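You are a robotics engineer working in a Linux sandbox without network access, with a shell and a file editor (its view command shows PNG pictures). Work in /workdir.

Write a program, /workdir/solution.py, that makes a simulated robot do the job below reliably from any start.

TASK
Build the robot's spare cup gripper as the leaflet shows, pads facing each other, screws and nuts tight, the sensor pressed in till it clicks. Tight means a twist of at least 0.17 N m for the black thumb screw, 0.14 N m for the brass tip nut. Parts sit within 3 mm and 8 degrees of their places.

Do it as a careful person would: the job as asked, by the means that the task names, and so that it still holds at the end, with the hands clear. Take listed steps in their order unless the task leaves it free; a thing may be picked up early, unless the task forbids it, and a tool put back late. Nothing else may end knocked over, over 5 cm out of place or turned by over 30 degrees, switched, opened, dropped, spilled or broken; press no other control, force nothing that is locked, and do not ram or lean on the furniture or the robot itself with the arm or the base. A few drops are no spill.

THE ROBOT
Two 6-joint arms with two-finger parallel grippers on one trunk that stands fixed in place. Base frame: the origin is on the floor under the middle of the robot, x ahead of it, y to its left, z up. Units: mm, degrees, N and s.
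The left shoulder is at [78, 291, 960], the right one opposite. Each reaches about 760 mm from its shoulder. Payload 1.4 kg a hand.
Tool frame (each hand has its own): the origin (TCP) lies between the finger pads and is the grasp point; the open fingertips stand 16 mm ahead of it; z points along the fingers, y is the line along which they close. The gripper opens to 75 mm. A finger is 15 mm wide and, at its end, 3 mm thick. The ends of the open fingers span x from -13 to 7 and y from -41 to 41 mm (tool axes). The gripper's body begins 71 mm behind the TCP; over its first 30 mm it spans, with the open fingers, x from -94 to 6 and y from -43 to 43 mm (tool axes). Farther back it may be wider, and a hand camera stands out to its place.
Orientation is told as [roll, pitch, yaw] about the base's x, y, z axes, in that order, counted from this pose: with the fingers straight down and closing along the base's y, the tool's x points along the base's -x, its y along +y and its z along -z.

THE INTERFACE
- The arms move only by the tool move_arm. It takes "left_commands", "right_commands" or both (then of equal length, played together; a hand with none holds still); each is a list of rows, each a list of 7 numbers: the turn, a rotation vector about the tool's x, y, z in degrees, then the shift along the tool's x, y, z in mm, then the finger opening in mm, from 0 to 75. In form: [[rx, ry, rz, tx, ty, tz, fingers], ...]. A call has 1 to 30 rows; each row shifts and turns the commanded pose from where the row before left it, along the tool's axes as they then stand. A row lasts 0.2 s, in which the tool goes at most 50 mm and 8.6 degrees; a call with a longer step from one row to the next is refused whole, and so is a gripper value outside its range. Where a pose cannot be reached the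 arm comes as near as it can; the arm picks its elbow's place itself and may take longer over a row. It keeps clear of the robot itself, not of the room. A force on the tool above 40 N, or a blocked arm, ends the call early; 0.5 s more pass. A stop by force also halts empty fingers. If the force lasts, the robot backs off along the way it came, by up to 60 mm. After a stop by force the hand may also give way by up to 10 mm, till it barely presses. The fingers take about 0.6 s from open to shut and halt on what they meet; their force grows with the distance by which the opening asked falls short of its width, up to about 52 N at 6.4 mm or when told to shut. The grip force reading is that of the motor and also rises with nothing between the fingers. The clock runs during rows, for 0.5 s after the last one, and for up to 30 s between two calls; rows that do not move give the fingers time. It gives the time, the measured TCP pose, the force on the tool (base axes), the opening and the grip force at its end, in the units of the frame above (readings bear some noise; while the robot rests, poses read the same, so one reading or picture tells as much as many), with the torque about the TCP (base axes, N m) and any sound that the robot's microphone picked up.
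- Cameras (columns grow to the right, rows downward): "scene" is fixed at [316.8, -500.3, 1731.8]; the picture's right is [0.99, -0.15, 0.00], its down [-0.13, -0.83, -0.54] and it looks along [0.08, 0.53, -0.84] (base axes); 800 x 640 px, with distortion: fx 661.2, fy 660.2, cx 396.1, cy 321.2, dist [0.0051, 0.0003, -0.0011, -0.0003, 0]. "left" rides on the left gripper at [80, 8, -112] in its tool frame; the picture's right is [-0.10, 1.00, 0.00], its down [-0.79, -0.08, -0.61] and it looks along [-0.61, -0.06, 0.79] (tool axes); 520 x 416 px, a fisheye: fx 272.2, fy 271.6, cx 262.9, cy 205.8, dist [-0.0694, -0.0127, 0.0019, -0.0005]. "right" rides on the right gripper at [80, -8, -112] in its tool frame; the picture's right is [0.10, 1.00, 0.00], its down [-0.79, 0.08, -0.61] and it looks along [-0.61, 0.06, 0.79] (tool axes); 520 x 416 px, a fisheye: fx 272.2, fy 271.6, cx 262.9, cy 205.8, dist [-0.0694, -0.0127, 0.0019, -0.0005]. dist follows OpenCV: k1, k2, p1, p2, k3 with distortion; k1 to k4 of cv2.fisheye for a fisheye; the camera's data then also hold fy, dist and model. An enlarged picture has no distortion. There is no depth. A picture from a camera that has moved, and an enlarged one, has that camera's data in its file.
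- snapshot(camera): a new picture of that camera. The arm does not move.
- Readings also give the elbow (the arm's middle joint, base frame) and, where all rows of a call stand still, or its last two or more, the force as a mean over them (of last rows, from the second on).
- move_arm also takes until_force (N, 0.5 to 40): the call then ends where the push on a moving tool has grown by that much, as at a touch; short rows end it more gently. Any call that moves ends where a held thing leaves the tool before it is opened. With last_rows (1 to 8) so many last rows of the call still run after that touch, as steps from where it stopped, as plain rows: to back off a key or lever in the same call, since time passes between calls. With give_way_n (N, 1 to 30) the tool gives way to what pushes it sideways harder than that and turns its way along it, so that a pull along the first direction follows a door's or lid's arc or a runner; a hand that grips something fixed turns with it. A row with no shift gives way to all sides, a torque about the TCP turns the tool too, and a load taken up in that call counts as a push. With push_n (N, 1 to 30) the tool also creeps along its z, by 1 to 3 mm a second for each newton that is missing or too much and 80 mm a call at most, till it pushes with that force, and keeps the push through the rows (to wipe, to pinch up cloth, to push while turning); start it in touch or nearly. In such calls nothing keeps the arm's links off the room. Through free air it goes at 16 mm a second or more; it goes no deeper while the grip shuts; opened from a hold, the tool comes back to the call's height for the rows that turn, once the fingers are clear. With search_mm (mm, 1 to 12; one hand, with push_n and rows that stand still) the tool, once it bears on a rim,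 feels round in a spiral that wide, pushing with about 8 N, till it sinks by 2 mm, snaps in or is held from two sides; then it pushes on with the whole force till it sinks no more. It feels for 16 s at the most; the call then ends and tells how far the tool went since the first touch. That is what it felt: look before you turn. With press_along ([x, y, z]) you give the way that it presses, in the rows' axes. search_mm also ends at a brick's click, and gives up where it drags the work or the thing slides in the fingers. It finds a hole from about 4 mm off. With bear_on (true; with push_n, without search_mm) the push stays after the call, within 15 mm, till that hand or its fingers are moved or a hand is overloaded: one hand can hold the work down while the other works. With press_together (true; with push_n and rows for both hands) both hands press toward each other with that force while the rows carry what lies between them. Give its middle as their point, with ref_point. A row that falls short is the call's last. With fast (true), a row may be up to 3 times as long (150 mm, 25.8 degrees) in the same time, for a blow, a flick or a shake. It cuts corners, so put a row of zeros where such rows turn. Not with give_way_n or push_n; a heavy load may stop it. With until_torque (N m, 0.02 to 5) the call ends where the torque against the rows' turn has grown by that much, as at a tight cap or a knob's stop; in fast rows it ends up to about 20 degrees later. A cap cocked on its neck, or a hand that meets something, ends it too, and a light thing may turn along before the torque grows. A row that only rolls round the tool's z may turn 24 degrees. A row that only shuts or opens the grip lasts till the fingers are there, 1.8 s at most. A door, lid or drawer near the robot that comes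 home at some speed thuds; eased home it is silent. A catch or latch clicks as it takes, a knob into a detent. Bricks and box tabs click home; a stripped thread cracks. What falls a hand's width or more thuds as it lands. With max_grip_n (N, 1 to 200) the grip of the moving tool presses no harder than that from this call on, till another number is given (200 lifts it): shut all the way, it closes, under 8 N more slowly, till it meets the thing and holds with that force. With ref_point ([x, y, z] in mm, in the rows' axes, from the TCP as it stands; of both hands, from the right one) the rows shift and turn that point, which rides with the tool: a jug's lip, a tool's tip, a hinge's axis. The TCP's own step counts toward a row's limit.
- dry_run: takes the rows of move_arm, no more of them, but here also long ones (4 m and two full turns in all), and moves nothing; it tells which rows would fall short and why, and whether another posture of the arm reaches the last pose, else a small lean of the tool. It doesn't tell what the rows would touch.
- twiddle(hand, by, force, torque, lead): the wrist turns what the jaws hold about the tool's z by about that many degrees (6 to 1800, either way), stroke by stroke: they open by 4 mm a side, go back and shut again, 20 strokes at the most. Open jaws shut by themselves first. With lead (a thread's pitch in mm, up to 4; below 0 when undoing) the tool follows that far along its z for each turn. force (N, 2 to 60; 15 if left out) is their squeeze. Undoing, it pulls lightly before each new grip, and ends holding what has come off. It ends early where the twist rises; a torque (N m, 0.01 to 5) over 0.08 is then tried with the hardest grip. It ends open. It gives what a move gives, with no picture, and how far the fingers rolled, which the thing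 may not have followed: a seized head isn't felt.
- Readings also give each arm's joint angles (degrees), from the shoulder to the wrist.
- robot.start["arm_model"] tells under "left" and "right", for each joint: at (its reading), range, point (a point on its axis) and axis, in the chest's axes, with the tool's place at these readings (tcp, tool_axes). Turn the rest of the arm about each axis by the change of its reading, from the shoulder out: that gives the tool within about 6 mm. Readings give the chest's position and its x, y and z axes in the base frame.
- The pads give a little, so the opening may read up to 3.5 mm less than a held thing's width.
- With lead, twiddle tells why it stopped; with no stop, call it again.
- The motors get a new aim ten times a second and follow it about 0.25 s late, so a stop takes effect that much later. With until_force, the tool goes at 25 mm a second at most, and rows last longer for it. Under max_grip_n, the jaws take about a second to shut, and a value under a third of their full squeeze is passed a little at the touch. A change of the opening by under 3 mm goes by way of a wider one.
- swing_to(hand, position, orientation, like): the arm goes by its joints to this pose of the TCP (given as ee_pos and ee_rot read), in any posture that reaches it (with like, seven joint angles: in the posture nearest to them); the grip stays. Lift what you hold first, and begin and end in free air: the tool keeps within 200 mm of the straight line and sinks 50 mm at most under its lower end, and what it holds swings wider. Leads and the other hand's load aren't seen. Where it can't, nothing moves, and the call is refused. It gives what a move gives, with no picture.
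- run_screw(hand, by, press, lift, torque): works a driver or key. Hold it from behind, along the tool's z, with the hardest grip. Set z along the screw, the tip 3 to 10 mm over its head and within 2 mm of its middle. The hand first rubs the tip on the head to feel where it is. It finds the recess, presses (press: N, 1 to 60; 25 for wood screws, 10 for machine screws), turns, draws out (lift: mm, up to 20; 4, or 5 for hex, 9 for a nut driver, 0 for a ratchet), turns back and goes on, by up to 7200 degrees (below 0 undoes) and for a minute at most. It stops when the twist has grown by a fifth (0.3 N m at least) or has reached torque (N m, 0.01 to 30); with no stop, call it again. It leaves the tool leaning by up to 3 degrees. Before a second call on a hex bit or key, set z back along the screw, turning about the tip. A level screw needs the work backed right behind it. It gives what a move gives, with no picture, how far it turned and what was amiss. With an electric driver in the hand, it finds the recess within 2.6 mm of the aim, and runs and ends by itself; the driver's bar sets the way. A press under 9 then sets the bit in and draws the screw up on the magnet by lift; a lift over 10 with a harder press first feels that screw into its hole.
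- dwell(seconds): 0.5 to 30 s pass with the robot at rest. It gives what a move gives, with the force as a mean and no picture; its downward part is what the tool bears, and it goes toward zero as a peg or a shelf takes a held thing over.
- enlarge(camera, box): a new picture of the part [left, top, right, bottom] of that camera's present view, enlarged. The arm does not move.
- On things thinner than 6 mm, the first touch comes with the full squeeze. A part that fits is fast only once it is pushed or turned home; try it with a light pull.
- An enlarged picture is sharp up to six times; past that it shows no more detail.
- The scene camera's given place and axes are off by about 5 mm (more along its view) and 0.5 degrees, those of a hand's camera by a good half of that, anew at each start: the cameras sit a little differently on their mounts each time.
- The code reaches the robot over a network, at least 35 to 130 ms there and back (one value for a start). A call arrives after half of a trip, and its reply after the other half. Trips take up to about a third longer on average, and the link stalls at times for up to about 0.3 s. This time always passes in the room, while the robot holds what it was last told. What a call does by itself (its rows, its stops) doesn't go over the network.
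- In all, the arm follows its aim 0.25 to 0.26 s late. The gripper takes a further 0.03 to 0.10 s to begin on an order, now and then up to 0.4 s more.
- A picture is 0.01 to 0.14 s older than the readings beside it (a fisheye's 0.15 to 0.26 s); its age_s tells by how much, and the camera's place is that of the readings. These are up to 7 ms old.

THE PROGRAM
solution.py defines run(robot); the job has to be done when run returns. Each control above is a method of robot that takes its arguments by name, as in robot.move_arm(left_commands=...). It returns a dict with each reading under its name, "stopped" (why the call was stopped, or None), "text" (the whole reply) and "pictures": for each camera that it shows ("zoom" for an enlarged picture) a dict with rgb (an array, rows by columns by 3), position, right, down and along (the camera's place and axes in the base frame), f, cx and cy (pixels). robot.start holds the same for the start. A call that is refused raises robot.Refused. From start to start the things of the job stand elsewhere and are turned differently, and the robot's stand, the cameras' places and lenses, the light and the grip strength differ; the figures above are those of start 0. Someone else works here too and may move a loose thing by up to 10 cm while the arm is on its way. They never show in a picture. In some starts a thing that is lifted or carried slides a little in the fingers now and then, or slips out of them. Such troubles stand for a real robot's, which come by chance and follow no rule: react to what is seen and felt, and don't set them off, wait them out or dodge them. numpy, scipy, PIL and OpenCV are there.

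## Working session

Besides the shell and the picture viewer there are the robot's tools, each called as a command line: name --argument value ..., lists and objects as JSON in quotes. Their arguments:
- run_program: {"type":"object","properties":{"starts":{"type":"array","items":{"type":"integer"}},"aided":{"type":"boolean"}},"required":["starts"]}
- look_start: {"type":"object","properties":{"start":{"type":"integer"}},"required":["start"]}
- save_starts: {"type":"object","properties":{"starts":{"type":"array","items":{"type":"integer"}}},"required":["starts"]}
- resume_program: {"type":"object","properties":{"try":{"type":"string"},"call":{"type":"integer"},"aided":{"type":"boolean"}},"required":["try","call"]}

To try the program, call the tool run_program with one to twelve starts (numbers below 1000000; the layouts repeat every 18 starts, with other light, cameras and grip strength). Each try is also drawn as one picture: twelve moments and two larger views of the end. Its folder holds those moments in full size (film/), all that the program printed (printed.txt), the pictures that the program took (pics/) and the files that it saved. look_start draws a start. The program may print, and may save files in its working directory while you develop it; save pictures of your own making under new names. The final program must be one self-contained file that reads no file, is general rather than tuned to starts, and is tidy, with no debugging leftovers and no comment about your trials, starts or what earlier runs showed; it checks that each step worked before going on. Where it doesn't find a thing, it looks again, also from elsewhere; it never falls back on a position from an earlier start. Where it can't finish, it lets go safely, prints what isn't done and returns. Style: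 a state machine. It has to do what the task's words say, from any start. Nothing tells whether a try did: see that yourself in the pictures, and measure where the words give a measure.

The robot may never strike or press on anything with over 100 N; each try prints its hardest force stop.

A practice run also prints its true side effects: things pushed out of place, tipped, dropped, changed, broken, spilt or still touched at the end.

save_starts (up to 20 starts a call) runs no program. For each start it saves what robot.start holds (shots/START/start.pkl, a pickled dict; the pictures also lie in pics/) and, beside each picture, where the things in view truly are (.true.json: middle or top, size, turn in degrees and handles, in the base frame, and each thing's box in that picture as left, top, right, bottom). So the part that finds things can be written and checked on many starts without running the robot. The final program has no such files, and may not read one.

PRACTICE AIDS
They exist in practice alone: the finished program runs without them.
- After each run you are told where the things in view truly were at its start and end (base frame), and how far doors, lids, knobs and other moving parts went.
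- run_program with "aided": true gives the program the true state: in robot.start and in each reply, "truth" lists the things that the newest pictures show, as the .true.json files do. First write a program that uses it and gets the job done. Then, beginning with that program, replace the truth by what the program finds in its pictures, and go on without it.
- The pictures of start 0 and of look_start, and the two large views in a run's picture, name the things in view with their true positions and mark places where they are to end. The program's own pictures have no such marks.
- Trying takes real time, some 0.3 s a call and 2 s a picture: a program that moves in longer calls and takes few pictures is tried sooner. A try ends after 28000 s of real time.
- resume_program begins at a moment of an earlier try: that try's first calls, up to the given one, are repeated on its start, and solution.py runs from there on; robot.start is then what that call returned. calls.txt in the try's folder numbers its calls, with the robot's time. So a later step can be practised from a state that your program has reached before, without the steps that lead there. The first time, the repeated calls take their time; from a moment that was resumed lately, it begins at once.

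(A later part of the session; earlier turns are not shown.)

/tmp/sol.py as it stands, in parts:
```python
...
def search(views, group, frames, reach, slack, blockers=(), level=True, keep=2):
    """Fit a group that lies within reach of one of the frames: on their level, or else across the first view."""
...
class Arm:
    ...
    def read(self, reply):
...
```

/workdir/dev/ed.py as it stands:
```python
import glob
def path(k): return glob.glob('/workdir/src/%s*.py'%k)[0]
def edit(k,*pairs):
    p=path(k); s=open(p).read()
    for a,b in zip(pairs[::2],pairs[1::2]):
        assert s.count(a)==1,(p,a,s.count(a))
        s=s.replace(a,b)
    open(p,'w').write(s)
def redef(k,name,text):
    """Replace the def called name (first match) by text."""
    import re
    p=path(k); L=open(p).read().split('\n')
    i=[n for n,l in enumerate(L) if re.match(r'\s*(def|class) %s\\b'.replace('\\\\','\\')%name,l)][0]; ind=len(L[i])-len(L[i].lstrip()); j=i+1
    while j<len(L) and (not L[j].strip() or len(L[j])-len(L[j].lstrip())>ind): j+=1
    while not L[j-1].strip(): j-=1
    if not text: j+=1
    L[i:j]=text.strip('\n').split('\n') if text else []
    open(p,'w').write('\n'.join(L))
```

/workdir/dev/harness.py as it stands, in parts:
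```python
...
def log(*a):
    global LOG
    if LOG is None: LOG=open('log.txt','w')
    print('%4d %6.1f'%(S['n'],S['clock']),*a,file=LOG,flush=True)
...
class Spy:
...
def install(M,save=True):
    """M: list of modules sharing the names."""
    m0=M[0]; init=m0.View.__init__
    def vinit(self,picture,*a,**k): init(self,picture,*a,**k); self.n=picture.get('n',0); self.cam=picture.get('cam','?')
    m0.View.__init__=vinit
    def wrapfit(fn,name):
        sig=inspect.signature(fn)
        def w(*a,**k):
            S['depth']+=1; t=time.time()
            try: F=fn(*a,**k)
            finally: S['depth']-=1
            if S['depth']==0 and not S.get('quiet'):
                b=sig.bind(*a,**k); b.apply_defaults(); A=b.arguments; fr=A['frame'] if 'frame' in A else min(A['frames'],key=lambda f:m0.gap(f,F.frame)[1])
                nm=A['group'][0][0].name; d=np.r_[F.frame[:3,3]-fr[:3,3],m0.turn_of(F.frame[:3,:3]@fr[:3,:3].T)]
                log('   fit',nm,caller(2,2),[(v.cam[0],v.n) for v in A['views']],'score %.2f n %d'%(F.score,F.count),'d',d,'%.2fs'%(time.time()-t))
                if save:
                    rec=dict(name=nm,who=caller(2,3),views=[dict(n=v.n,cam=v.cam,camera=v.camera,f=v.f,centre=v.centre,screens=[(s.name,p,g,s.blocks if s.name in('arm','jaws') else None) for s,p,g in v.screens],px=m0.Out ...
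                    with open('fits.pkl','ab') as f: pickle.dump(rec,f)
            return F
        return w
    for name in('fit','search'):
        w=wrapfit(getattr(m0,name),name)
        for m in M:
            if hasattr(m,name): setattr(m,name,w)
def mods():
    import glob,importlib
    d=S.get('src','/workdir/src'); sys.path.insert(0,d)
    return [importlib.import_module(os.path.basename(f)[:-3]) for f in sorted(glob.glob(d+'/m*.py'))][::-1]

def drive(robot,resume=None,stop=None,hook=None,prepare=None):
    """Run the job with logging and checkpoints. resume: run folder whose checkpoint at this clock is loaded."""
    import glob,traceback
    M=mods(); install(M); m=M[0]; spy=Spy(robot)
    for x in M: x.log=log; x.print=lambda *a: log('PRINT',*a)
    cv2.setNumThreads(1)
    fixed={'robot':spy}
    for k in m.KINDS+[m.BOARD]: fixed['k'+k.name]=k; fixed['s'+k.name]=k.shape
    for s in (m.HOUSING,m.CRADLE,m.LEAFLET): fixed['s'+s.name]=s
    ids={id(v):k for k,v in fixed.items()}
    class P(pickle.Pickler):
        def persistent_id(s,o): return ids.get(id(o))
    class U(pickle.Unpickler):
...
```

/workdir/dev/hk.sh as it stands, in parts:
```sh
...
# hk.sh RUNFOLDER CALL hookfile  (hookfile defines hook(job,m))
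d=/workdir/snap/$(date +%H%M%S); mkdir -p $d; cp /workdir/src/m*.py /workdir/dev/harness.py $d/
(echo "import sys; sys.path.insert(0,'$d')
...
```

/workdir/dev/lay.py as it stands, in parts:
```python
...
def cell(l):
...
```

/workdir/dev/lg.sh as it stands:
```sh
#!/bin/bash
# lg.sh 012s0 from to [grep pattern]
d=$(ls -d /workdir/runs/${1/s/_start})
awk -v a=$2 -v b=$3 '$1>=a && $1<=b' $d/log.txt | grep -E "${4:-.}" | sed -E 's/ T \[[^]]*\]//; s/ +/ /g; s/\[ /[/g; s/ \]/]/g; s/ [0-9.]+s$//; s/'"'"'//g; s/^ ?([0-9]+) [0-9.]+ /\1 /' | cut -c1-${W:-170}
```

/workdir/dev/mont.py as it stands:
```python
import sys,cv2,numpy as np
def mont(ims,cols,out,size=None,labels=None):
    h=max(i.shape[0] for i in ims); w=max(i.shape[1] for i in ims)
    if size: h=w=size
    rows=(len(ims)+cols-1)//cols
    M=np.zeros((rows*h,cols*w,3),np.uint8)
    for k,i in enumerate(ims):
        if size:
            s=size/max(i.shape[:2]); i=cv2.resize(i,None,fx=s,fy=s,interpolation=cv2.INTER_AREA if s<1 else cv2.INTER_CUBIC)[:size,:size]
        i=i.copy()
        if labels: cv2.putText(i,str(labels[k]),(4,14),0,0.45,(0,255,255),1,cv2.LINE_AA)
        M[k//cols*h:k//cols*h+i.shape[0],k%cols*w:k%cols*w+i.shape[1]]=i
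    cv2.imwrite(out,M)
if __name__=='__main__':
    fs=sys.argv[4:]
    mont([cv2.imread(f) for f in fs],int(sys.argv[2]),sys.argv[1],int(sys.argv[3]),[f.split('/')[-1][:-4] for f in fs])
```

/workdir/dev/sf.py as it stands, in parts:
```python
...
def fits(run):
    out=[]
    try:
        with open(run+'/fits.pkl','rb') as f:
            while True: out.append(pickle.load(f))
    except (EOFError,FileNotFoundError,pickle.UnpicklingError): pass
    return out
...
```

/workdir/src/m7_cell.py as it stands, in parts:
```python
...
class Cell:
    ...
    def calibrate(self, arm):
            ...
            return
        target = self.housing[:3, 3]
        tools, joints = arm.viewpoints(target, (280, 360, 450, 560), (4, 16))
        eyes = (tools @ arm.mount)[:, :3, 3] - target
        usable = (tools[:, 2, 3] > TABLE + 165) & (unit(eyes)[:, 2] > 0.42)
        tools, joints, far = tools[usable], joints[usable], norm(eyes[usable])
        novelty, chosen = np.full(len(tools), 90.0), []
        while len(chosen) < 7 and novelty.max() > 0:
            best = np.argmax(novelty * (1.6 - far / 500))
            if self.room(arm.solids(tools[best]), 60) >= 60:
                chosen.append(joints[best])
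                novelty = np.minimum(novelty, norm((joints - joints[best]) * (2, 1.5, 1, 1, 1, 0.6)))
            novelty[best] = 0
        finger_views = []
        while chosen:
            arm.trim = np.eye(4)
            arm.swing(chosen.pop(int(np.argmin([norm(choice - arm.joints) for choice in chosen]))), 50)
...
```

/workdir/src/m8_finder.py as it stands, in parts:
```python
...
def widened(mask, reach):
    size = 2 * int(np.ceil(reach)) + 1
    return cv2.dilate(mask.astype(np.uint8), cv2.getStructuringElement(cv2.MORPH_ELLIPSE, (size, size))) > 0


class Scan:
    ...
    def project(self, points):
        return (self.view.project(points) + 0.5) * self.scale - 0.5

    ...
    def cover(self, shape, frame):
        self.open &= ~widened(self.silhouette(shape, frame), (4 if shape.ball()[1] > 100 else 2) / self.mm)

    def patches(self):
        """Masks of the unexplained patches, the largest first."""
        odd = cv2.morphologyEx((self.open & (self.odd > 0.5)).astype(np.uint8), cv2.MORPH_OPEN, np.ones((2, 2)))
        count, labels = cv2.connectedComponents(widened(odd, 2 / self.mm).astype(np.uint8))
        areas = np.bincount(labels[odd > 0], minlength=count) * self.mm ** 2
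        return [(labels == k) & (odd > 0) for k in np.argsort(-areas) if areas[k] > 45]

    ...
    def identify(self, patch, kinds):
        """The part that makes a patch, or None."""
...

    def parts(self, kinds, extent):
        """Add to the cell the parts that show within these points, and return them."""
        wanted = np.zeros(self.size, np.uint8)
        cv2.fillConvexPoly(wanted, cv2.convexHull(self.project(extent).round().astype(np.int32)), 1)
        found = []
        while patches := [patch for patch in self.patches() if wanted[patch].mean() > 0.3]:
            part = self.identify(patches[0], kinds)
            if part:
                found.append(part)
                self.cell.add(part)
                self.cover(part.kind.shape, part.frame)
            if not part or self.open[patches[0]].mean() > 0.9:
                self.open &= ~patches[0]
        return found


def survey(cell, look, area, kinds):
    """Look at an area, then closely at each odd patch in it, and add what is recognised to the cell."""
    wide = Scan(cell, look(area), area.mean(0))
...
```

```bash
cd /workdir; python dev/summ.py 039 2>&1 | sed -E 's/(!![0-9]+ no [a-z ]+ is in sight!! ){2,}/!!nosight...!! /g; s/!![0-9]+ (left|right) arm was stopped on its way: +held thing left[^!]*!!//g' | cut -c1-1500; grep -h -A0 "TRUTH" runs/039_start163/log.txt | head -1 | cut -c1-600; grep -l Traceback runs/039*/log.txt
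```

```text
== 162 L0 1275@1907.6 | 39 pinion l20 | 92 rack l25 +1 | 136 rack l35 +1 | 184 dowel l10 | 220 dowel l0 | 249 cover l20 | 291 screw l25 w24 | 399 screw l25 (DROP screw [ 78 -108 39])  | 417 screw l25 w24 | 543 sensor l35 | 577 *finger r25 (DROP finger [-199 -11 -4])  | 595 finger r50 | 635 *finger r40/-50 (DROP finger [-293 -43 -13])  | 653 *finger r40/-50 | 674 finger l30 | 707 *pad r20 (DROP pad [-386 -45 33])  | 731 *pad r30 | 755 pad l27 | 792 *pad r-35/55 <807 thud,> (DROP pad [ 88 121 92])  | 843 pad l-40/50 <871 force> <875 force> +3 c8 | 924 plate l20 | 958 plate l20 <968 thud> (DROP plate [-14 108 118])  | 975 plate l-10 | 1010 nut r35 w17 | 1118 *nut r25 (DROP nut [-33 120 -45])  | 1141 nut l-10 w17 (1.7) (0.3) (0.0) THE GRIPPER IS BUILT.
== 163 L1 500@686.3 | 39 pinion l10 (DROP pinion [0 0 5]) !!77 pinion slipped out of jaws!! | 84 rack l0 (DROP rack [ -1 118 39])  | 103 rack l0 +3 c4 | 189 rack l20 +1 | 229 dowel l0 (DROP dowel [-166 134 21])  | 248 dowel l0 !!289 no arm can bring dowel to its seat!! !!340 no arm can bring dowel to its seat!! !!350 no arm can bring dowel to its seat!! !!366 no arm can bring dowel to its seat!! !!382 no arm can bring dowel to its seat!! !!416 no arm can bring dowel to its seat!! !!423 no arm can bring dowel to its seat!! !!454 no arm can bring dowel to its seat!! !!461 no arm can bring dowel to its seat!! !!467 no arm can bring dowel to its seat!! NOT DONE: DOWEL NOT IN PLACE, COVER NOT 
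== 166 L4 648@946.0 | 42 pinion l30 | 87 rack l25 | 123 *rack l35 | 147 rack l10 | 180 dowel l10 | 212 dowel l10 | 246 cover l20 | 287 screw l10 w21 | 390 screw r45 w27 | 531 *sensor r25 | 551 sensor l25 (DROP sensor [ 1 1 19])  ?0.3[0.7, -0.3, -1.9] !!573 sensor is not in its seat!! !!582 no arm can bring sensor to its seat!! !!590 no arm can bring sensor to its seat!! !!599 no arm can bring sensor to its seat!! !!608 no arm can bring sensor to its seat!! !!616 no arm can bring sensor to its seat!! !!624 no arm can bring sensor to its seat!! !!632 no arm can bring sensor to its seat!! !!640 no arm can bring sensor to its seat!! NOT DONE: SENSOR NOT IN PLACE, FINGER NO
== 167 L5 475@557.7 | 114 pinion l10 (DROP pinion [0 1 4]) !!132 pinion slipped out of jaws!! | 139 rack l20 (DROP rack [58 -1 6]) +11 !!326 jaw rack does not go in!! | 337 rack l25 +3 | 397 *rack l20 | 418 rack l20 <429 thud,> (DROP rack [-56 2 12])  ?0.21[-3.9, 0.5, -0.3] !!438 jaw rack is not in its seat!! !!443 no arm can bring jaw rack to its seat!! !!447 no arm can bring jaw rack to its seat!! !!451 no arm can bring jaw rack to its seat!! !!455 no arm can bring jaw rack to its seat!! !!459 no arm can bring jaw rack to its seat!! !!463 no arm can bring jaw rack to its seat!! !!467 no arm can bring jaw rack to its seat!! !!471 no arm can bring jaw rack to its seat!! NOT DONE: JAW RACK NOT IN PLACE, DOWEL N
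== 168 L6 1055@1361.8 | 115 pinion l10 (DROP pinion [-17 26 37])  | 186 pinion r-35/55 +11 !!355 pinion does not go in!! | 367 pinion r-35/55 +7 ?0.51[0.2, 0.1, 7.1] RETAKE@547 !!556 pinion does not go home!! | 556 pinion l21 !!560 pinion is not where it was seen!! | 560 *pinion l45 | 577 pinion l10 | 609 rack l10 (DROP rack [58 0 5]) !!628 jaw rack slipped out of jaws!! ?0.26[4.5, -0.4, 9.9] !!636 jaw rack is not in its seat!! | 664 rack l20 +2 | 714 rack l25 | 754 dowel l0 | 787 dowel r30 (DROP dowel [-151 45 32])  !!881 no dowel is in sight!! !!901 no arm can bring dowel to its seat!! !!921 no arm can bring dowel to its seat!! !!940 no arm can bring dowel to its seat!! !!959 no arm can bring dowel to its seat!! !!978 no arm can bring dowel to its seat!! !!998 no arm can bring dowel to its seat!! !!1017 no arm can bring dowel to its seat!! !!1036 no arm can bring dowel to its seat!! NOT DONE: DOWEL NOT IN PLACE, COVER NOT 
== 169 L7 633@944.0 | 36 pinion l25 <66 thud> (DROP pinion [265 -31 62])  | 78 pinion l25 | 107 rack l20 (DROP rack [58 0 15]) !!121 jaw rack slipped out of jaws!! | 129 rack r30 (DROP rack [137 45 82])  !!209 no arm can bring jaw rack to its seat!! | 253 rack l40 !!256 jaw rack is not where it was seen!! !!304 no arm can bring jaw rack to its seat!! | 349 rack l35 !!351 jaw rack is not where it was seen!! !!398 no arm can bring jaw rack to its seat!! | 443 rack l35 !!446 jaw rack is not where it was seen!! !!492 no arm can bring jaw rack to its seat!! | 537 rack l35 !!540 jaw rack is not where it was seen!! !!587 no arm can bring jaw rack to its seat!! NOT DONE: JAW RACK NOT IN PLACE, DOWEL N
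== 170 L8 652@847.4 | 83 pinion l10 | 113 rack l-1 +3 | 175 rack l35 | 217 dowel l1 | 250 dowel l10 !!266 dowel has swung in jaws!! <275 force> | 280 dowel l0 !!300 dowel has swung in jaws!! | 313 dowel l-9 ?0.32[-0.3, -0.3, 5.7] RETAKE@349 !!358 dowel does not go home!! | 358 dowel l30 !!374 jaws did not close on dowel!! | 374 dowel l29 !!377 dowel is not where it was seen!! !!400 no arm can bring dowel to its seat!! !!422 no arm can bring dowel to its seat!! !!499 no arm can bring dowel to its seat!! !!552 no arm can bring dowel to its seat!! !!576 no arm can bring dowel to its seat!! NOT DONE: DOWEL NOT IN PLACE, COVER NOT 
== 172 L10 2213@2800.0 | 40 **plate r20 (DROP plate [ 57 -85 37])  | 81 pinion r35 | 112 rack r25 | 141 *rack l40 | 185 rack r30 | 215 dowel r0 | 253 dowel r-20 | 285 cover r20 +2 | 365 screw r0 <381 thud> (DROP screw [-15 78 117])  | 391 screw r20 +6 w22 | 587 *screw l40/-40 (DROP screw [265 36 50])  | 614 screw r21/-50 ?0.65[0.0, -0.1, -4.3] w25 | 741 sensor r30 <752 thud> (DROP sensor [-1 3 52])  ?0.13[4.9, 2.0, 5.0] !!761 sensor is not in its seat!! | 769 sensor r20 !!772 sensor lies otherwise than was thought!! | 772 *sensor l50/-40 <790 force> | 796 sensor l-35/55 | 835 finger r20 | 869 finger r25 c8 | 926 **pad r35 <941 thud> (DROP pad [ 59 123 -40])  | 953 **pad r35 | 970 pad r-10 +11 !!1111 pad does not go in!! | 1123 pad r20 c7 | 1172 pad l-20/70 <1183 thud> (DROP pad [176 62 139])  | 1194 pad l-20/70 +9 c8 ?0.82[2.7, -0.1, -0.3] | 1356 plate r10 (DROP plate [-58 122 39])  | 1375 plate r10 | 1408 **plate r35 | 1433 plate r10 <1449 thud> (DROP plate [ 49 67 121])  | 1458 plate r-10 c5 | 1504 nut r20 <1516 thud> (DROP nut [-125 -11 105])  | 1572 nut r25 w19 !!1679 no arm can bring tip nut to its seat!! !!1731 no arm can bring tip nut to its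 seat!! !!1786 no arm can bring tip nut to its seat!! !!1839 no arm can bring tip nut to its seat!! !!1894 no arm can bring tip nut to its seat!! !!1947 no arm can bring tip nut to its seat!! !!1999 no arm can bring tip nut to its seat!! !!2052 no arm can bring tip nut to its seat!! !!2105 no arm can bring tip nut to its seat!! !!21
== 173 L11 929@1418.3 | 80 pinion l30 !!111 pinion slipped out of jaws!! | 128 pinion l30 | 159 rack l25 !!168 jaw rack slipped out of jaws!! | 174 rack l25 +1 | 212 rack l35 +1 | 262 dowel r0 | 296 dowel l40 | 331 cover l30 | 382 screw r20 <392 thud> (DROP screw [-117 9 30])  | 399 screw r-10 !!402 thumb screw is not where it was seen!! !!465 no arm can bring thumb screw to its seat!! !!516 no arm can bring thumb screw to its seat!! !!580 no arm can bring thumb screw to its seat!! !!630 no arm can bring thumb screw to its seat!! !!696 no arm can bring thumb screw to its seat!! !!745 no arm can bring thumb screw to its seat!! !!811 no arm can bring thumb screw to its seat!! !!862 no arm can bring thumb screw to its seat!! NOT DONE: THUMB SCREW NOT IN PLACE, THUM
== 175 L13 281@338.6 | 43 pinion l10 | 94 rack l11 | 126 rack l20 | 160 dowel l0 (DROP dowel [-213 111 47])  | 183 dowel r30 !!236 no arm can bring dowel to its seat!! !!241 no arm can bring dowel to its seat!! !!246 no arm can bring dowel to its seat!! !!250 no arm can bring dowel to its seat!! !!254 no arm can bring dowel to its seat!! !!258 no arm can bring dowel to its seat!! !!263 no arm can bring dowel to its seat!! !!268 no arm can bring dowel to its seat!! !!273 no arm can bring dowel to its seat!! !!277 no arm can bring dowel to its seat!! NOT DONE: DOWEL NOT IN PLACE, COVER NOT 
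== 176 L14 664@728.1 | 46 pinion l0 (DROP pinion [ 0 -1 6]) !!80 pinion slipped out of jaws!! ?0.2[0.2, 1.8, 9.0] !!87 pinion is not in its seat!! !!157 no pinion is in sight!! !!211 no arm can bring pinion to its seat!! !!283 no pinion is in sight!! | 337 pinion l25 !!339 pinion is not where it was seen!! !!411 no pinion is in sight!! !!464 no arm can bring pinion to its seat!! !!535 no pinion is in sight!! | 588 pinion l0 !!590 pinion is not where it was seen!! NOT DONE: PINION NOT IN PLACE, JAW RACK 
== 179 L17 412@517.7 | 78 *finger l35 (DROP finger [-57 118 -58]) <98 force> | 102 pinion l25 (DROP pinion [0 0 1]) !!117 pinion slipped out of jaws!! | 124 rack l19 +4 | 186 rack l25 +2 | 235 dowel l-10 (DROP dowel [-145 45 83])  !!297 no arm can bring dowel to its seat!! !!356 no arm can bring dowel to its seat!!
  75  120.2 TRUTH [{'name': 'brass pinion', 'centre': [480.0, 200.0, 805.0], 'size': [19.0, 19.0, 9.0], 'yaw': 0.0, 'tilt': 0, 'foot_top_z': [800.0, 809.0]}]
```

```bash
cd /workdir; ls -la --time-style=full-iso runs/039_start179 | grep -v ck_ ; ls -la --time-style=full-iso runs/039_start179/ck_* | sort -k7 | tail -2; ls -la --time-style=full-iso runs/039_start172/log.txt runs/039_start172/film.png; tail -5 runs/039_start179/log.txt | cut -c1-220; wc -l runs/039_start179/log.txt; ps aux | head -20; dmesg 2>/dev/null | tail -5
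```

```text
total 5021256
drwxr-xr-x  4 agent agent       4096 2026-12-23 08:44:56.353855573 +0000 .
drwxr-xr-x 98 agent agent       4096 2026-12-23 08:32:04.717261669 +0000 ..
drwxr-xr-x  2 agent agent      20480 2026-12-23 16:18:03.432634632 +0000 .link
-rw-r--r--  1 agent agent 5136646213 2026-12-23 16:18:02.880634657 +0000 fits.pkl
-rw-r--r--  1 agent agent    1000937 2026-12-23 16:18:02.472634675 +0000 log.txt
drwxr-xr-x  2 agent agent      20480 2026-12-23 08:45:38.507048553 +0000 pics
-rw-r--r--  1 agent agent          0 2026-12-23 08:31:23.425754862 +0000 printed.txt
-rw-r--r--  1 agent agent      26151 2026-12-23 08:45:36.797853757 +0000 q.txt
-rw-r--r--  1 agent agent        384 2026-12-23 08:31:23.125639336 +0000 solution.py
-rw-r--r-- 1 agent agent 181447 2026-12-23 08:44:06.538485813 +0000 runs/039_start179/ck_356_444.8.pkl
-rw-r--r-- 1 agent agent 181444 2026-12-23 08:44:56.357879308 +0000 runs/039_start179/ck_384_475.1.pkl
-rw-r--r-- 1 agent agent 1295113 1970-01-01 00:00:00.000000000 +0000 runs/039_start172/film.png
-rw-r--r-- 1 agent agent  463805 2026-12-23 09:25:11.045785977 +0000 runs/039_start172/log.txt
 412  517.7    fit dowel fit_resting<identify [('l', 412)] score 0.52 n 13 d [ 4.68 -7.89  0.01  0.   -0.    2.48] 5.67s
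 412  517.7    fit dowel fit_resting<identify [('l', 412)] score 0.52 n 13 d [ 4.68 -7.89  0.01  0.   -0.    2.48] 5.60s
 412  517.7    fit dowel fit_resting<identify [('l', 412)] score 0.52 n 13 d [ 4.68 -7.89  0.01  0.   -0.    2.48] 5.49s
 412  517.7    fit dowel fit_resting<identify [('l', 412)] score 0.52 n 13 d [ 4.68 -7.89  0.01  0.   -0.    2.48] 5.73s
 412  517.7    fit dowel fit_resting<identify [('l', 412)] score 0.52 n 13 d [ 4.68 -7.89  0.01  0.   -0.    2.48] 6.09s
8296 runs/039_start179/log.txt
USER       PID %CPU %MEM    VSZ   RSS TTY      STAT START   TIME COMMAND
root         1  0.5  0.3  67416 14512 ?        S<Ll 01:42   4:41 /process_api --firecracker-init --addr 0.0.0.0:2024 --max-ws-buffer-size 32768 --block-local-connections --log-vsock-port 5002 --control-vsock-port 5001 --listen-vsock-port 2024 --tcp-readiness-only --auth-required
root         2  0.0  0.0      0     0 ?        S    01:42   0:00 [kthreadd]
root         3  0.0  0.0      0     0 ?        S    01:42   0:00 [pool_workqueue_release]
root         4  0.0  0.0      0     0 ?        I<   01:42   0:00 [kworker/R-rcu_gp]
root         5  0.0  0.0      0     0 ?        I<   01:42   0:00 [kworker/R-sync_wq]
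root         6  0.0  0.0      0     0 ?        I<   01:42   0:00 [kworker/R-kvfree_rcu_reclaim]
root         7  0.0  0.0      0     0 ?        I<   01:42   0:00 [kworker/R-slub_flushwq]
root         8  0.0  0.0      0     0 ?        I<   01:42   0:00 [kworker/R-netns]
root        10  0.0  0.0      0     0 ?        I<   01:42   0:00 [kworker/0:0H-kblockd]
root        13  0.0  0.0      0     0 ?        I<   01:42   0:00 [kworker/R-mm_percpu_wq]
root        14  0.0  0.0      0     0 ?        S    01:42   0:00 [ksoftirqd/0]
root        15  0.0  0.0      0     0 ?        I    01:42   0:04 [rcu_preempt]
root        16  0.0  0.0      0     0 ?        S    01:42   0:00 [rcu_exp_par_gp_kthread_worker/0]
root        17  0.0  0.0      0     0 ?        S    01:42   0:00 [rcu_exp_gp_kthread_worker]
root        18  0.0  0.0      0     0 ?        S    01:42   0:00 [migration/0]
root        19  0.0  0.0      0     0 ?        I<   01:42   0:00 [kworker/R-vmap_drain]
root        20  0.0  0.0      0     0 ?        I<   01:42   0:00 [kworker/R-vmap_drain_helpers]
root        21  0.0  0.0      0     0 ?        S    01:42   0:00 [cpuhp/0]
root        22  0.0  0.0      0     0 ?        S    01:42   0:00 [cpuhp/1]
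```

```bash
cd /workdir; rm runs/039_start179/fits.pkl; head -n 1500 runs/039_start179/log.txt > /tmp/l && mv /tmp/l runs/039_start179/log.txt; grep -n "while " src/*.py | grep -v '"""'; cd dev; cat > e1.py <<'E'
from ed import *
redef('m8','parts','''
    def parts(self, kinds, extent):
        """Add to the cell the parts that show within these points, and return them."""
        wanted = np.zeros(self.size, np.uint8)
        cv2.fillConvexPoly(wanted, cv2.convexHull(self.project(extent).round().astype(np.int32)), 1)
        found = []
        for _ in range(12):
            patch = next((patch & self.open for patch in self.patches() if wanted[patch].mean() > 0.3), None)
            if patch is None:
                break
            if part := self.identify(patch, kinds):
                found.append(part)
                self.cell.add(part)
                self.cover(part.kind.shape, part.frame)
            if self.open[patch].mean() > 0.9:
                self.open &= ~widened(patch, 1)
        return found
''')
edit('m9','''            while True:
                way.append(np.argmin(np.where(ending''','''            for _ in range(count):
                way.append(np.argmin(np.where(ending''')
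edit('m7',"best = np.argmax(novelty * (1.6 - far / 500))","best = np.argmax(novelty * np.maximum(1.6 - far / 500, 0.1))")
s=open('harness.py').read()
s=s.replace("    M=mods(); install(M); m=M[0]; spy=Spy(robot)\n","    import faulthandler; faulthandler.dump_traceback_later(S.get('limit',4300),exit=True,file=open('hang.txt','w'))\n    M=mods(); install(M); m=M[0]; spy=Spy(robot)\n")
open('harness.py','w').write(s)
E
python e1.py; W=175 ./lg.sh 039s170 250 302 "DIP|align|LIFT|SEATED|SETBACK|PLAN|fit dowel|grasp|force on"; python sf.py 039s170 5 330 253:266
```

```text
src/m5_vision.py:211:    while len(fits) < 2 and scores.max() >= floor:
src/m7_cell.py:76:            while self.lacking(kind) < 0:
src/m7_cell.py:330:        while len(chosen) < 7 and novelty.max() > 0:
src/m7_cell.py:337:        while chosen:
src/m8_finder.py:158:        while patches := [patch for patch in self.patches() if wanted[patch].mean() > 0.3]:
src/m9_plan.py:167:            while True:
src/ma_skills.py:194:        while self.misses < 12:
src/ma_skills.py:231:        while not self.lower():
src/mb_job.py:21:        while state:
250 fit dowel search_along<sight_seated [(l, 249), (s, 250)] score 0.65 n 33 d [-0.21 -0.18 0.41 0.29 -0.17 -0.]
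250 SEATED dowel 0.65 [0.18 -0.21 0.21 0.17 0.29 -0.] 33
250 PLAN dowel left cost 1.9 lean [10, 10] seat
254 fit dowel refit<recognise [(l, 254)] score 0.80 n 118 d [-0.12 -0.45 -1.02 1.14 0.49 -0.1]
254 fit dowel fit_at<search_in_depth [(l, 254)] score 0.62 n 161 d [1.07 1.1 -0.92 0.85 0.17 -0.35]
254 fit dowel fit_at<search_in_depth [(l, 254)] score 0.62 n 162 d [0.81 1.12 -0.88 0.51 0.28 -0.22]
254 fit dowel fit_at<search_in_depth [(l, 254)] score 0.64 n 162 d [0.7 0.46 -0.43 0.66 0.07 -0.28]
254 fit dowel fit_at<search_in_depth [(l, 254)] score 0.66 n 163 d [0.42 0.49 -0.41 0.34 0.07 -0.15]
254 fit dowel fit_at<search_in_depth [(l, 254)] score 0.71 n 165 d [0.22 0.12 -0.15 0.29 0.01 -0.13]
254 fit dowel fit_at<search_in_depth [(l, 254)] score 0.81 n 166 d [-0.01 0. -0.04 0.03 0.02 -0.02]
254 fit dowel fit_at<search_in_depth [(l, 254)] score 0.77 n 168 d [-0.19 0.05 0.06 -0.33 0.03 0.12]
254 fit dowel fit_at<search_in_depth [(l, 254)] score 0.68 n 168 d [-0.43 -0.24 0.26 -0.46 -0.03 0.2]
254 fit dowel fit_at<search_in_depth [(l, 254)] score 0.62 n 171 d [-0.61 -0.65 0.54 -0.47 -0.14 0.2]
254 fit dowel fit_at<search_in_depth [(l, 254)] score 0.58 n 174 d [-0.76 -1.15 0.89 -0.42 -0.36 0.18]
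254 fit dowel fit_at<search_in_depth [(l, 254)] score 0.57 n 178 d [-0.99 -1.26 1.01 -0.68 -0.3 0.28]
254 fit dowel fit_at<search_in_depth [(l, 254)] score 0.81 n 166 d [-0.03 0.01 -0.03 -0. 0.02 -0.01]
254 LIFT 1.2
257 fit dowel refit<pick [(l, 257)] score 0.49 n 72 d [0.49 2.6 -0.1 0.02 -0.21 0.11]
257 fit dowel fit_at<search_in_depth [(l, 257)] score 0.47 n 98 d [0.56 0.77 -0.7 0. -0.26 0.]
257 fit dowel fit_at<search_in_depth [(l, 257)] score 0.48 n 99 d [0.32 0.74 -0.63 -0.01 0.04 -0.01]
257 fit dowel fit_at<search_in_depth [(l, 257)] score 0.49 n 99 d [0.27 -0.02 -0.04 0.05 -0.2 -0.03]
257 fit dowel fit_at<search_in_depth [(l, 257)] score 0.45 n 83 d [0.01 -0.05 0.03 0.03 -0.07 -0.02]
257 fit dowel fit_at<search_in_depth [(l, 257)] score 0.45 n 82 d [-0.19 -0.16 0.17 -0.05 0.28 -0.01]
257 fit dowel fit_at<search_in_depth [(l, 257)] score 0.48 n 83 d [-0.61 0.14 0.01 -0.01 -0.28 0.01]
257 fit dowel fit_at<search_in_depth [(l, 257)] score 0.49 n 83 d [-0.86 0.11 0.08 -0.01 -0.19 -0.]
257 fit dowel fit_at<search_in_depth [(l, 257)] score 0.45 n 83 d [0.11 -0.03 -0. 0.06 -0.16 -0.03]
257 LIFT -0.4
266 fit dowel sight_held<sight [(l, 265), (s, 266)] score 0.27 n 33 d [0.35 0.89 0.15 -0.67 -0.13 -0.18]
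266 fit dowel sight_held<sight [(l, 265), (s, 266)] score 0.55 n 29 d [-0.43 -2.04 3.18 -0.99 1.4 0.19]
266 grasp change [-2.17 0.43 -2.7 0.98 -19.32 -0.54]
266 SETBACK the dowel has swung in the jaws
269 fit dowel sight_held<set_down [(l, 269)] score 0.58 n 34 d [-0.12 -0.24 -0.47 0.36 0.1 -0.18]
269 grasp change [-0.27 0.03 0.49 0.22 0.32 0.14]
275 l 13 set_down<put_back [360.5 -39.2 786.] F [-0.1 -0.7 5.] op 4.9 56.3 {until_force: 14} stopped in row 11 (left hand): the force on the tool changed by as much as was ask
280 fit dowel refit<recognise [(l, 280)] score 0.82 n 128 d [-0.36 -1.47 -0.08 0.02 0.29 -0.09]
280 fit dowel fit_at<search_in_depth [(l, 280)] score 0.51 n 160 d [1.05 0.33 -0.2 -0.3 -0.39 -0.09]
280 fit dowel fit_at<search_in_depth [(l, 280)] score 0.58 n 172 d [0.72 1.14 -0.45 0.67 0.21 -0.28]
280 fit dowel fit_at<search_in_depth [(l, 280)] score 0.64 n 176 d [0.45 0.44 -0.22 0.86 0.36 -0.34]
280 fit dowel fit_at<search_in_depth [(l, 280)] score 0.73 n 178 d [0.21 0.07 -0.09 0.57 0.28 -0.18]
280 fit dowel fit_at<search_in_depth [(l, 280)] score 0.83 n 181 d [-0.01 0. -0.01 -0.01 0.03 -0.01]
280 fit dowel fit_at<search_in_depth [(l, 280)] score 0.70 n 182 d [-0.24 0.01 0.08 -0.65 -0.24 0.19]
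280 fit dowel fit_at<search_in_depth [(l, 280)] score 0.57 n 187 d [-0.52 -0.47 0.23 -0.76 -0.19 0.27]
280 fit dowel fit_at<search_in_depth [(l, 280)] score 0.50 n 193 d [-0.75 -1.36 0.53 -0.33 0.13 0.17]
280 fit dowel fit_at<search_in_depth [(l, 280)] score 0.46 n 199 d [-0.98 -2.02 0.78 -0.24 0.13 0.17]
280 fit dowel fit_at<search_in_depth [(l, 280)] score 0.83 n 181 d [-0.01 0. -0.01 -0.01 0.03 -0.01]
280 LIFT 0.1
280 PLAN dowel left cost 2.5 lean [0, 0] seat
282 fit dowel refit<recognise [(l, 282)] score 0.70 n 242 d [-1.63 -0.97 -1.35 -0.4 0.16 -0.11]
282 fit dowel fit_at<search_in_depth [(l, 282)] score 0.54 n 331 d [0.45 -2.51 -0.26 0.16 2.6 0.11]
282 fit dowel fit_at<search_in_depth [(l, 282)] score 0.58 n 335 d [0.36 -2.03 -0.23 0.19 2.07 0.17]
282 fit dowel fit_at<search_in_depth [(l, 282)] score 0.61 n 336 d [0.24 -1.62 -0.19 0.26 1.55 0.22]
282 fit dowel fit_at<search_in_depth [(l, 282)] score 0.64 n 338 d [0.11 -1.01 -0.13 0.1 1.06 0.17]
282 fit dowel fit_at<search_in_depth [(l, 282)] score 0.66 n 341 d [0.03 -0.4 -0.09 -0.07 0.55 0.07]
282 fit dowel fit_at<search_in_depth [(l, 282)] score 0.70 n 344 d [0.02 0.06 -0.06 -0.06 -0.01 -0.02]
282 fit dowel fit_at<search_in_depth [(l, 282)] score 0.73 n 349 d [-0.1 0.44 0.01 0.03 -0.53 0.04]
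282 fit dowel fit_at<search_in_depth [(l, 282)] score 0.71 n 352 d [-0.26 0.92 0.09 -0. -1.02 0.04]
282 fit dowel fit_at<search_in_depth [(l, 282)] score 0.66 n 358 d [-0.43 1.55 0.15 -0.19 -1.51 0.02]
282 fit dowel fit_at<search_in_depth [(l, 282)] score 0.61 n 363 d [-0.52 1.99 0.18 -0.18 -2.08 0.05]
282 fit dowel fit_at<search_in_depth [(l, 282)] score 0.61 n 367 d [-0.42 2.23 0.12 0.03 -2.81 0.08]
282 fit dowel fit_at<search_in_depth [(l, 282)] score 0.73 n 349 d [-0.1 0.43 0.01 0.04 -0.52 0.04]
282 LIFT 2.6
287 fit dowel refit<pick [(l, 287)] score 0.48 n 71 d [0.81 -0.58 0.26 0.05 -0.5 0.28]
287 fit dowel fit_at<search_in_depth [(l, 287)] score 0.44 n 98 d [0.8 0.15 0.48 -0.05 -0.33 -0.24]
287 fit dowel fit_at<search_in_depth [(l, 287)] score 0.47 n 99 d [0.36 0.1 0.19 0.05 0.02 -0.67]
287 fit dowel fit_at<search_in_depth [(l, 287)] score 0.49 n 98 d [0.21 0.11 0.13 -0.05 -0.07 -0.28]
287 fit dowel fit_at<search_in_depth [(l, 287)] score 0.49 n 99 d [0.08 0.05 0.07 0.01 -0.22 0.15]
287 fit dowel fit_at<search_in_depth [(l, 287)] score 0.46 n 100 d [-0.23 -0.17 -0.15 -0.07 -0.06 0.05]
287 fit dowel fit_at<search_in_depth [(l, 287)] score 0.45 n 101 d [-0.53 -0.52 -0.4 -0.03 0.11 -0.04]
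287 fit dowel fit_at<search_in_depth [(l, 287)] score 0.43 n 100 d [-0.82 -0.58 -0.57 -0.03 0.22 -0.03]
287 fit dowel fit_at<search_in_depth [(l, 287)] score 0.49 n 99 d [0.11 0.08 0.09 -0. -0.18 0.02]
287 LIFT -0.7
297 fit dowel sight_held<sight [(l, 296), (s, 297)] score 0.38 n 23 d [0.09 0.9 -0.81 0.37 -0.07 0.03]
297 grasp change [0.72 0.26 0.81 -0.16 0.34 -0.03]
300 fit dowel sight_held<sight [(l, 299), (s, 300)] score 0.40 n 28 d [-0.06 0.12 -0.12 -0.22 -0.09 0.02]
300 fit dowel sight_held<sight [(l, 299), (s, 300)] score 0.58 n 41 d [-1.28 2.6 -3.22 -2.1 -0.01 0.17]
300 grasp change [3.51 -0.38 2.93 0.53 21.97 -0.04]
300 align [-3.11 10.46 11.81] [21.09 6.19 -0.47]
300 SETBACK the dowel has swung in the jaws
```

View /workdir/view/m.png

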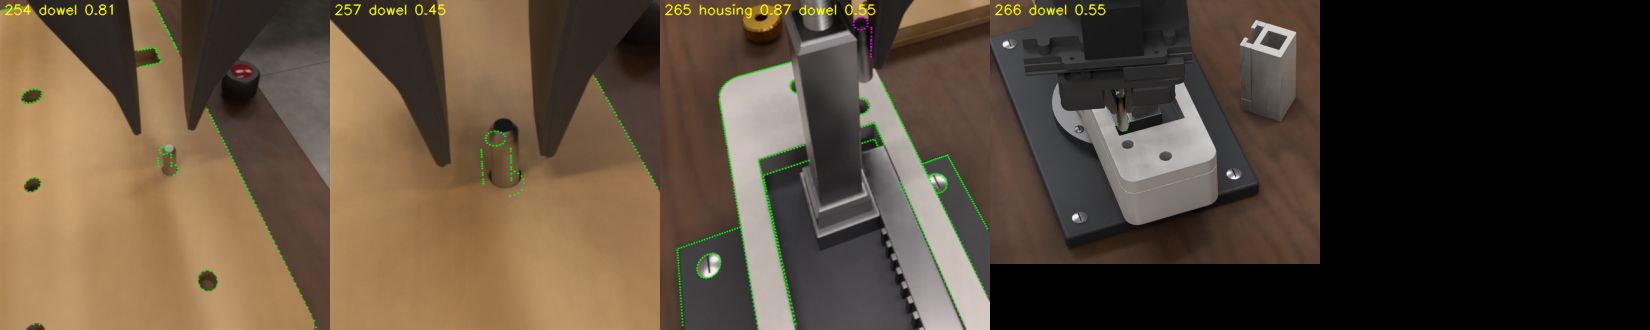

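```bash
cd /workdir/dev; sed -i "s/for name in('fit','search'):/for name in('fit','search','search_in_depth'):/; s/slack=A\['slack'\]/slack=A.get('slack',A.get('stiffness'))/" harness.py; cat > d_miss.py <<'E'
import glob,re,sys,numpy as np
for run in sys.argv[1:]:
    st={}
    for d in sorted(glob.glob('/workdir/runs/%s_*/log.txt'%run)):
        cur=None
        for l in open(d):
            w=l.split()
            if len(w)<3: continue
            if w[2]=='PLAN': cur=dict(k=re.match(r'.*PLAN (.*) (left|right)',l)[1].split()[-1],n=w[0],s=d.split('start')[1][:3],lift=[],m=None,g=[],drop=0)
            if not cur: continue
            if w[2]=='LIFT': cur['lift'].append(float(w[3]))
            if 'DROP' in l: cur['drop']=1
            if w[2]=='grasp': cur['g'].append([float(x) for x in re.search(r'\[(.*?)\]',l)[1].split()])
            if w[2]=='DIP':
                if cur['m'] is None: st.setdefault(cur['k'],[]).append(cur)
                cur['m']=int(w[3]); cur['last']=re.search(r'\[(.*?)\]',l)[1]
    print(run,{k:''.join('%x'%c['m'] for c in v if not c['drop']) for k,v in st.items()})
    if run==sys.argv[-1]:
        for k,v in st.items():
            for c in v:
                if c['m']>1 and not c['drop']: print(c['s'],c['n'],k,c['m'],c['lift'],'g0',np.round(c['g'][0],1),'sum',np.sum(c['g'],0).round(1),'last',' '.join(c['last'].split()))
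E
python d_miss.py 038 039
```

```text
038 {'pinion': '000010000000', 'rack': '101013010015001100000000', 'dowel': '000020000000000000010000', 'cover': '00300000000', 'screw': '000000000000000000000', 'sensor': '0000000000', 'finger': '00000000010000000000', 'pad': '0000113100003130001', 'plate': '000032000000000000', 'nut': '00000094000000000b170'}
039 {'pinion': '00b7000000', 'rack': '1131003203000110042', 'dowel': '0000000000000', 'cover': '0020', 'screw': '000060', 'sensor': '00', 'finger': '0000', 'pad': '03b09', 'plate': '0000', 'nut': '000'}
168 186 pinion 11 [-1.1, 0.5, 0.7] g0 [-0.   0.   0.2 -0.1  0.4  0.6] sum [ 1.5 -0.1 -2.  -0.1  0.4  0.2] last 4.67 0.78 9.05 0.52 -0.44 -0.03
168 367 pinion 7 [1.6, 1.3] g0 [ 2.2 -0.2 -1.6 -0.   1.   0.7] sum [ 7.7 -3.  -1.4 -0.3  3.3 11. ] last 1.74 -2.39 -0.62 0.28 0.9 -0.69
163 103 rack 3 [-0.0, -0.8] g0 [ 7.5  0.  -0.3 -0.3 -8.2 -0. ] sum [  7.1   0.1   0.   -0.1 -13.4  -0.5] last 2.54 0.79 -0.29 0.01 0.12 0.06
167 337 rack 3 [1.4, -1.1] g0 [ 0.8  0.  -1.2  0.3 -1.2  0.3] sum [ 0.9  0.  -0.7 -0.  -1.3  0.2] last 1.17 0.46 0.6 0.38 -0.14 -0.09
168 664 rack 2 [1.2, -0.1] g0 [ 0.3  0.  -1.3  0.1 -0.4  0. ] sum [ 0.5 -0.  -1.7 -0.2 -0.3  0.1] last 0.22 -0.26 -0. 0.02 -0.05 -0.09
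170 113 rack 3 [-0.8, -0.0] g0 [-0.9  0.  -0.6 -0.3  0.4  0.2] sum [-1.  -0.1 -0.2  0.   0.5  0.2] last -1.09 -0.41 -0.58 0.06 -0.3 0.
179 124 rack 4 [0.6, 0.1] g0 [-0.1  0.  -0.4  0.2 -0.2 -0.1] sum [ 0.3  0.1 -0.6 -0.1 -0.3 -0.2] last 0.37 0.21 -0.11 0.17 -0.1 0.19
179 186 rack 2 [1.2, -1.3] g0 [ 0.6  0.1 -0.4 -0.3 -0.2  0.1] sum [ 0.7  0.1 -0.2 -0.1 -0.  -0. ] last -0.29 -0.13 -0.14 -0.01 0.13 0.27
172 285 cover 2 [0.2, -0.0] g0 [ 1.1  0.  -0.7 -0.  -0.1  0. ] sum [ 0.8  0.  -0.6  0.3  1.3 -0.2] last 2.86 2.25 6.2 0.18 -0.3 0.13
172 391 screw 6 [0.2, -1.1] g0 [-1.3  0.2  2.4 -0.4 -0.9  0.6] sum [-0.8  0.1  1.9 -0.   0.4  0.2] last 1.11 0.46 5.74 -0.55 0.93 0.69
162 843 pad 3 [0.8, 0.8] g0 [ 0.6  0.1 -0.2 -0.4  0.8 -1.5] sum [ 7.2  0.3 -4.6 -3.6  3.1 -3.2] last 1.08 0.11 -0.6 1.15 0.27 0.78
172 970 pad 11 [0.1, -0.4, 0.5] g0 [-0.3  0.1  0.   0.1  0.  -0.3] sum [-0.1 -0.3 -0.3  0.4 -0.2  0.2] last -0.68 2.41 -45.91 -0.49 0.93 0.09
172 1194 pad 9 [1.2, 0.4] g0 [ 2.2  0.2  0.2 -0.1  0.6  0.5] sum [ 1.8  0.1  0.4 -0.3  3.7  0. ] last 1.27 0.33 -0.81 -0.2 -0.68 -0.51
```

```bash
cd /workdir/dev; W=130 ./lg.sh 039s172 970 1111 "DIP"; echo; W=130 ./lg.sh 039s172 1194 1330 "DIP"; echo;  W=130 ./lg.sh 039s179 124 186 "DIP"; echo; W=130 ./lg.sh 039s170 113 175 "DIP"; echo; W=130 ./lg.sh 039s168 186 260 "DIP"; cat crop.py | head -30
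```

```text
999 DIP 0 42 [0.34 0.37 -45.85 -1.31 0.65 0.28] [-1.3 -0.7 7.4]
1010 DIP 1 42 [0.26 0.57 -45.97 -2.07 1. 0.38] [0. -1.3 6.8]
1022 DIP 2 42 [0.34 0.25 -45.72 -2.07 1.02 0.32] [0.7 0.6 6.4]
1031 DIP 3 42 [-0.11 1.12 -45.99 -0.44 1.05 0.34] [-1. -0.7 5.4]
1043 DIP 4 42 [0.51 1.09 -45.95 -0.45 0.86 0.12] [-2.2 -1.3 5.9]
1050 DIP 5 42 [0.73 2.27 -46.09 -1.65 1.76 0.47] [1.5 -0.9 5.5]
1059 DIP 6 42 [-1.45 0.89 -45.89 -0.29 0.72 0.39] [0.6 -2.6 9.2]
1070 DIP 7 42 [1.44 0.37 -45.4 -1.86 0.86 0.41] [1.8 -1.5 8.6]
1081 DIP 8 42 [-0.28 1.53 -45.82 -0.68 1.38 0.93] [-0.2 -1.3 6.6]
1091 DIP 9 42 [-1.4 1.16 -45.8 -0.22 0.78 0.2] [-0.3 -2.5 8.7]
1102 DIP 10 42 [3.72 1.19 -45.92 0.04 1.13 0.17] [0.8 -2.9 9.]
1110 DIP 11 42 [-0.68 2.41 -45.91 -0.49 0.93 0.09] [1.3 -2.4 8.]

1225 DIP 0 42 [0.11 -1.47 -45.12 -0.15 -0.12 -0.08] [-0.2 2.3 4.8]
1245 DIP 1 42 [0.73 1.45 -45.7 0.01 -0.15 0.18] [-2.1 1.3 3.3]
1256 DIP 2 42 [0.11 0.95 -45.92 0.38 0.07 0.32] [-0.5 1.8 2.8]
1264 DIP 3 42 [1.15 -1.23 -46.11 0.28 0.13 -0.26] [-0.3 -0.2 2.3]
1273 DIP 4 42 [0.23 1.04 -46.1 0.6 0.35 0.28] [-0.9 0.8 2.2]
1283 DIP 5 42 [0.24 -1.22 -46.13 0.54 -0.1 -0.12] [-2.4 2.6 2.2]
1294 DIP 6 42 [2.82 0.36 -44.19 0.58 0.01 0.17] [1.5 -0.3 0.8]
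1297 DIP 6 39 [2.63 0.56 -40.89 -0.19 -0.24 -0.04] [0.4 -0.3 1.3]
1300 DIP 6 -1.0 [2.14 0.54 -11.98 -2.01 2.22 1.27] [-4.7 4.7 8.4]
1304 DIP 6 -2.0 [2.12 1.27 -7.37 0.54 1.49 1.49] [-3.6 6.8 7.9]
1308 DIP 6 -3.0 [0.41 0.35 -6.87 0.84 0.57 0.62] [-2.2 4.2 4.7]
1323 DIP 9 42 [2.29 0.35 -43.7 0.15 -0.53 -0.03] [-0.2 -0.7 0.7]
1326 DIP 9 39 [1.87 0.24 -40.22 0.15 -0.22 -0.13] [0.7 0.3 0.2]
1329 DIP 9 -1.0 [1.27 0.33 -0.81 -0.2 -0.68 -0.51] [-0.5 -0.3 1.4]

149 DIP 0 6 [0.22 0.82 9.78 0.11 -0.02 -0.02] [1.3 -0.4 7.4]
156 DIP 1 6 [0.14 0.56 10.03 0.04 -0.02 0.07] [1. -0.4 0.2]
164 DIP 2 6 [0.1 0.79 9.71 0.14 0.08 0.03] [0.6 -0.3 7.9]
172 DIP 3 6 [0.12 1.39 9.74 0.23 -0.06 -0.04] [-0.5 0.1 9.7]
179 DIP 4 6 [0.4 0.54 6.71 0.02 -0.03 -0.09] [-0.3 -0.4 0.6]
182 DIP 4 -1.0 [0.37 0.21 -0.11 0.17 -0.1 0.19] [-0.7 0.4 1.4]

135 DIP 0 6 [0.56 -0.48 8.8 0.15 -0.22 0.19] [0.9 1.4 5.5]
146 DIP 1 6 [0.74 -1.08 8.87 -0.04 -0.23 0.13] [-2.8 1.9 3.2]
157 DIP 2 6 [1.31 -1.72 8.39 -0.11 -0.94 0.03] [1.5 1.7 7.1]
168 DIP 3 6 [-0.64 -0.35 4.73 0.32 -0.14 0.2] [0.8 -0.2 -0.1]
171 DIP 3 -1.0 [-1.09 -0.41 -0.58 0.06 -0.3 0.] [-0.3 0. 2.9]

220 DIP 0 5 [1.46 0.1 7.84 0.23 -0.88 -0.12] [-1.8 0. 2.2]
223 DIP 0 2 [1.73 -0.41 7.71 -0.73 -1.2 -0.36] [-6.3 -4.1 7.7]
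233 DIP 1 5 [1.75 1.3 8.92 0.21 -0.49 -0.11] [-0.3 -1.4 1.6]
250 DIP 2 5 [0.55 -0.75 8.87 0.72 -0.26 -0.08] [-0.8 -1.1 1.6]
259 DIP 3 5 [0.33 0.09 7.62 0.2 -0.04 0.07] [-1.8 -1.3 1.4]
"""crop.py name cols run:n ... : zoomed raw + overlay round a fitted thing"""
from off import *
from mont import mont
ims=[];labs=[]
for a in sys.argv[3:]:
    run,n=a.split(':'); n=int(n); r=refit_data(run,n,sys.argv[1])[-1]; v=[v for v in r['views'] if v.n==n][0]
    px=v.project(m.apply(r['frame'],r['group'][0][0].corners())); c=(px.min(0)+px.max(0))/2; h=np.ptp(px,axis=0).max()*0.9
    z=380/(2*h); A=np.c_[np.eye(2)*z,190-c*z]
    im=cv2.warpAffine(np.ascontiguousarray(v.rgb[...,::-1]),A,(380,380),flags=cv2.INTER_CUBIC); im=(255*(im/255)**0.7).astype(np.uint8); im2=im.copy()
    for p in m.Outline(v,r['group'],r['frame'],r['blockers'],5).pixels(r['frame']): cv2.circle(im2,tuple(int(x*16) for x in A@np.r_[p,1]),16,(0,255,0),-1,cv2.LINE_AA,4)
    for i in (im,im2): ims.append(np.ascontiguousarray(i[::-1,::-1]) if v.size[0]==v.size[1] else i); labs.append('%s %.2f'%(a,r['score']))
mont(ims,int(sys.argv[2]),'/workdir/view/m.png',380,labs)
```

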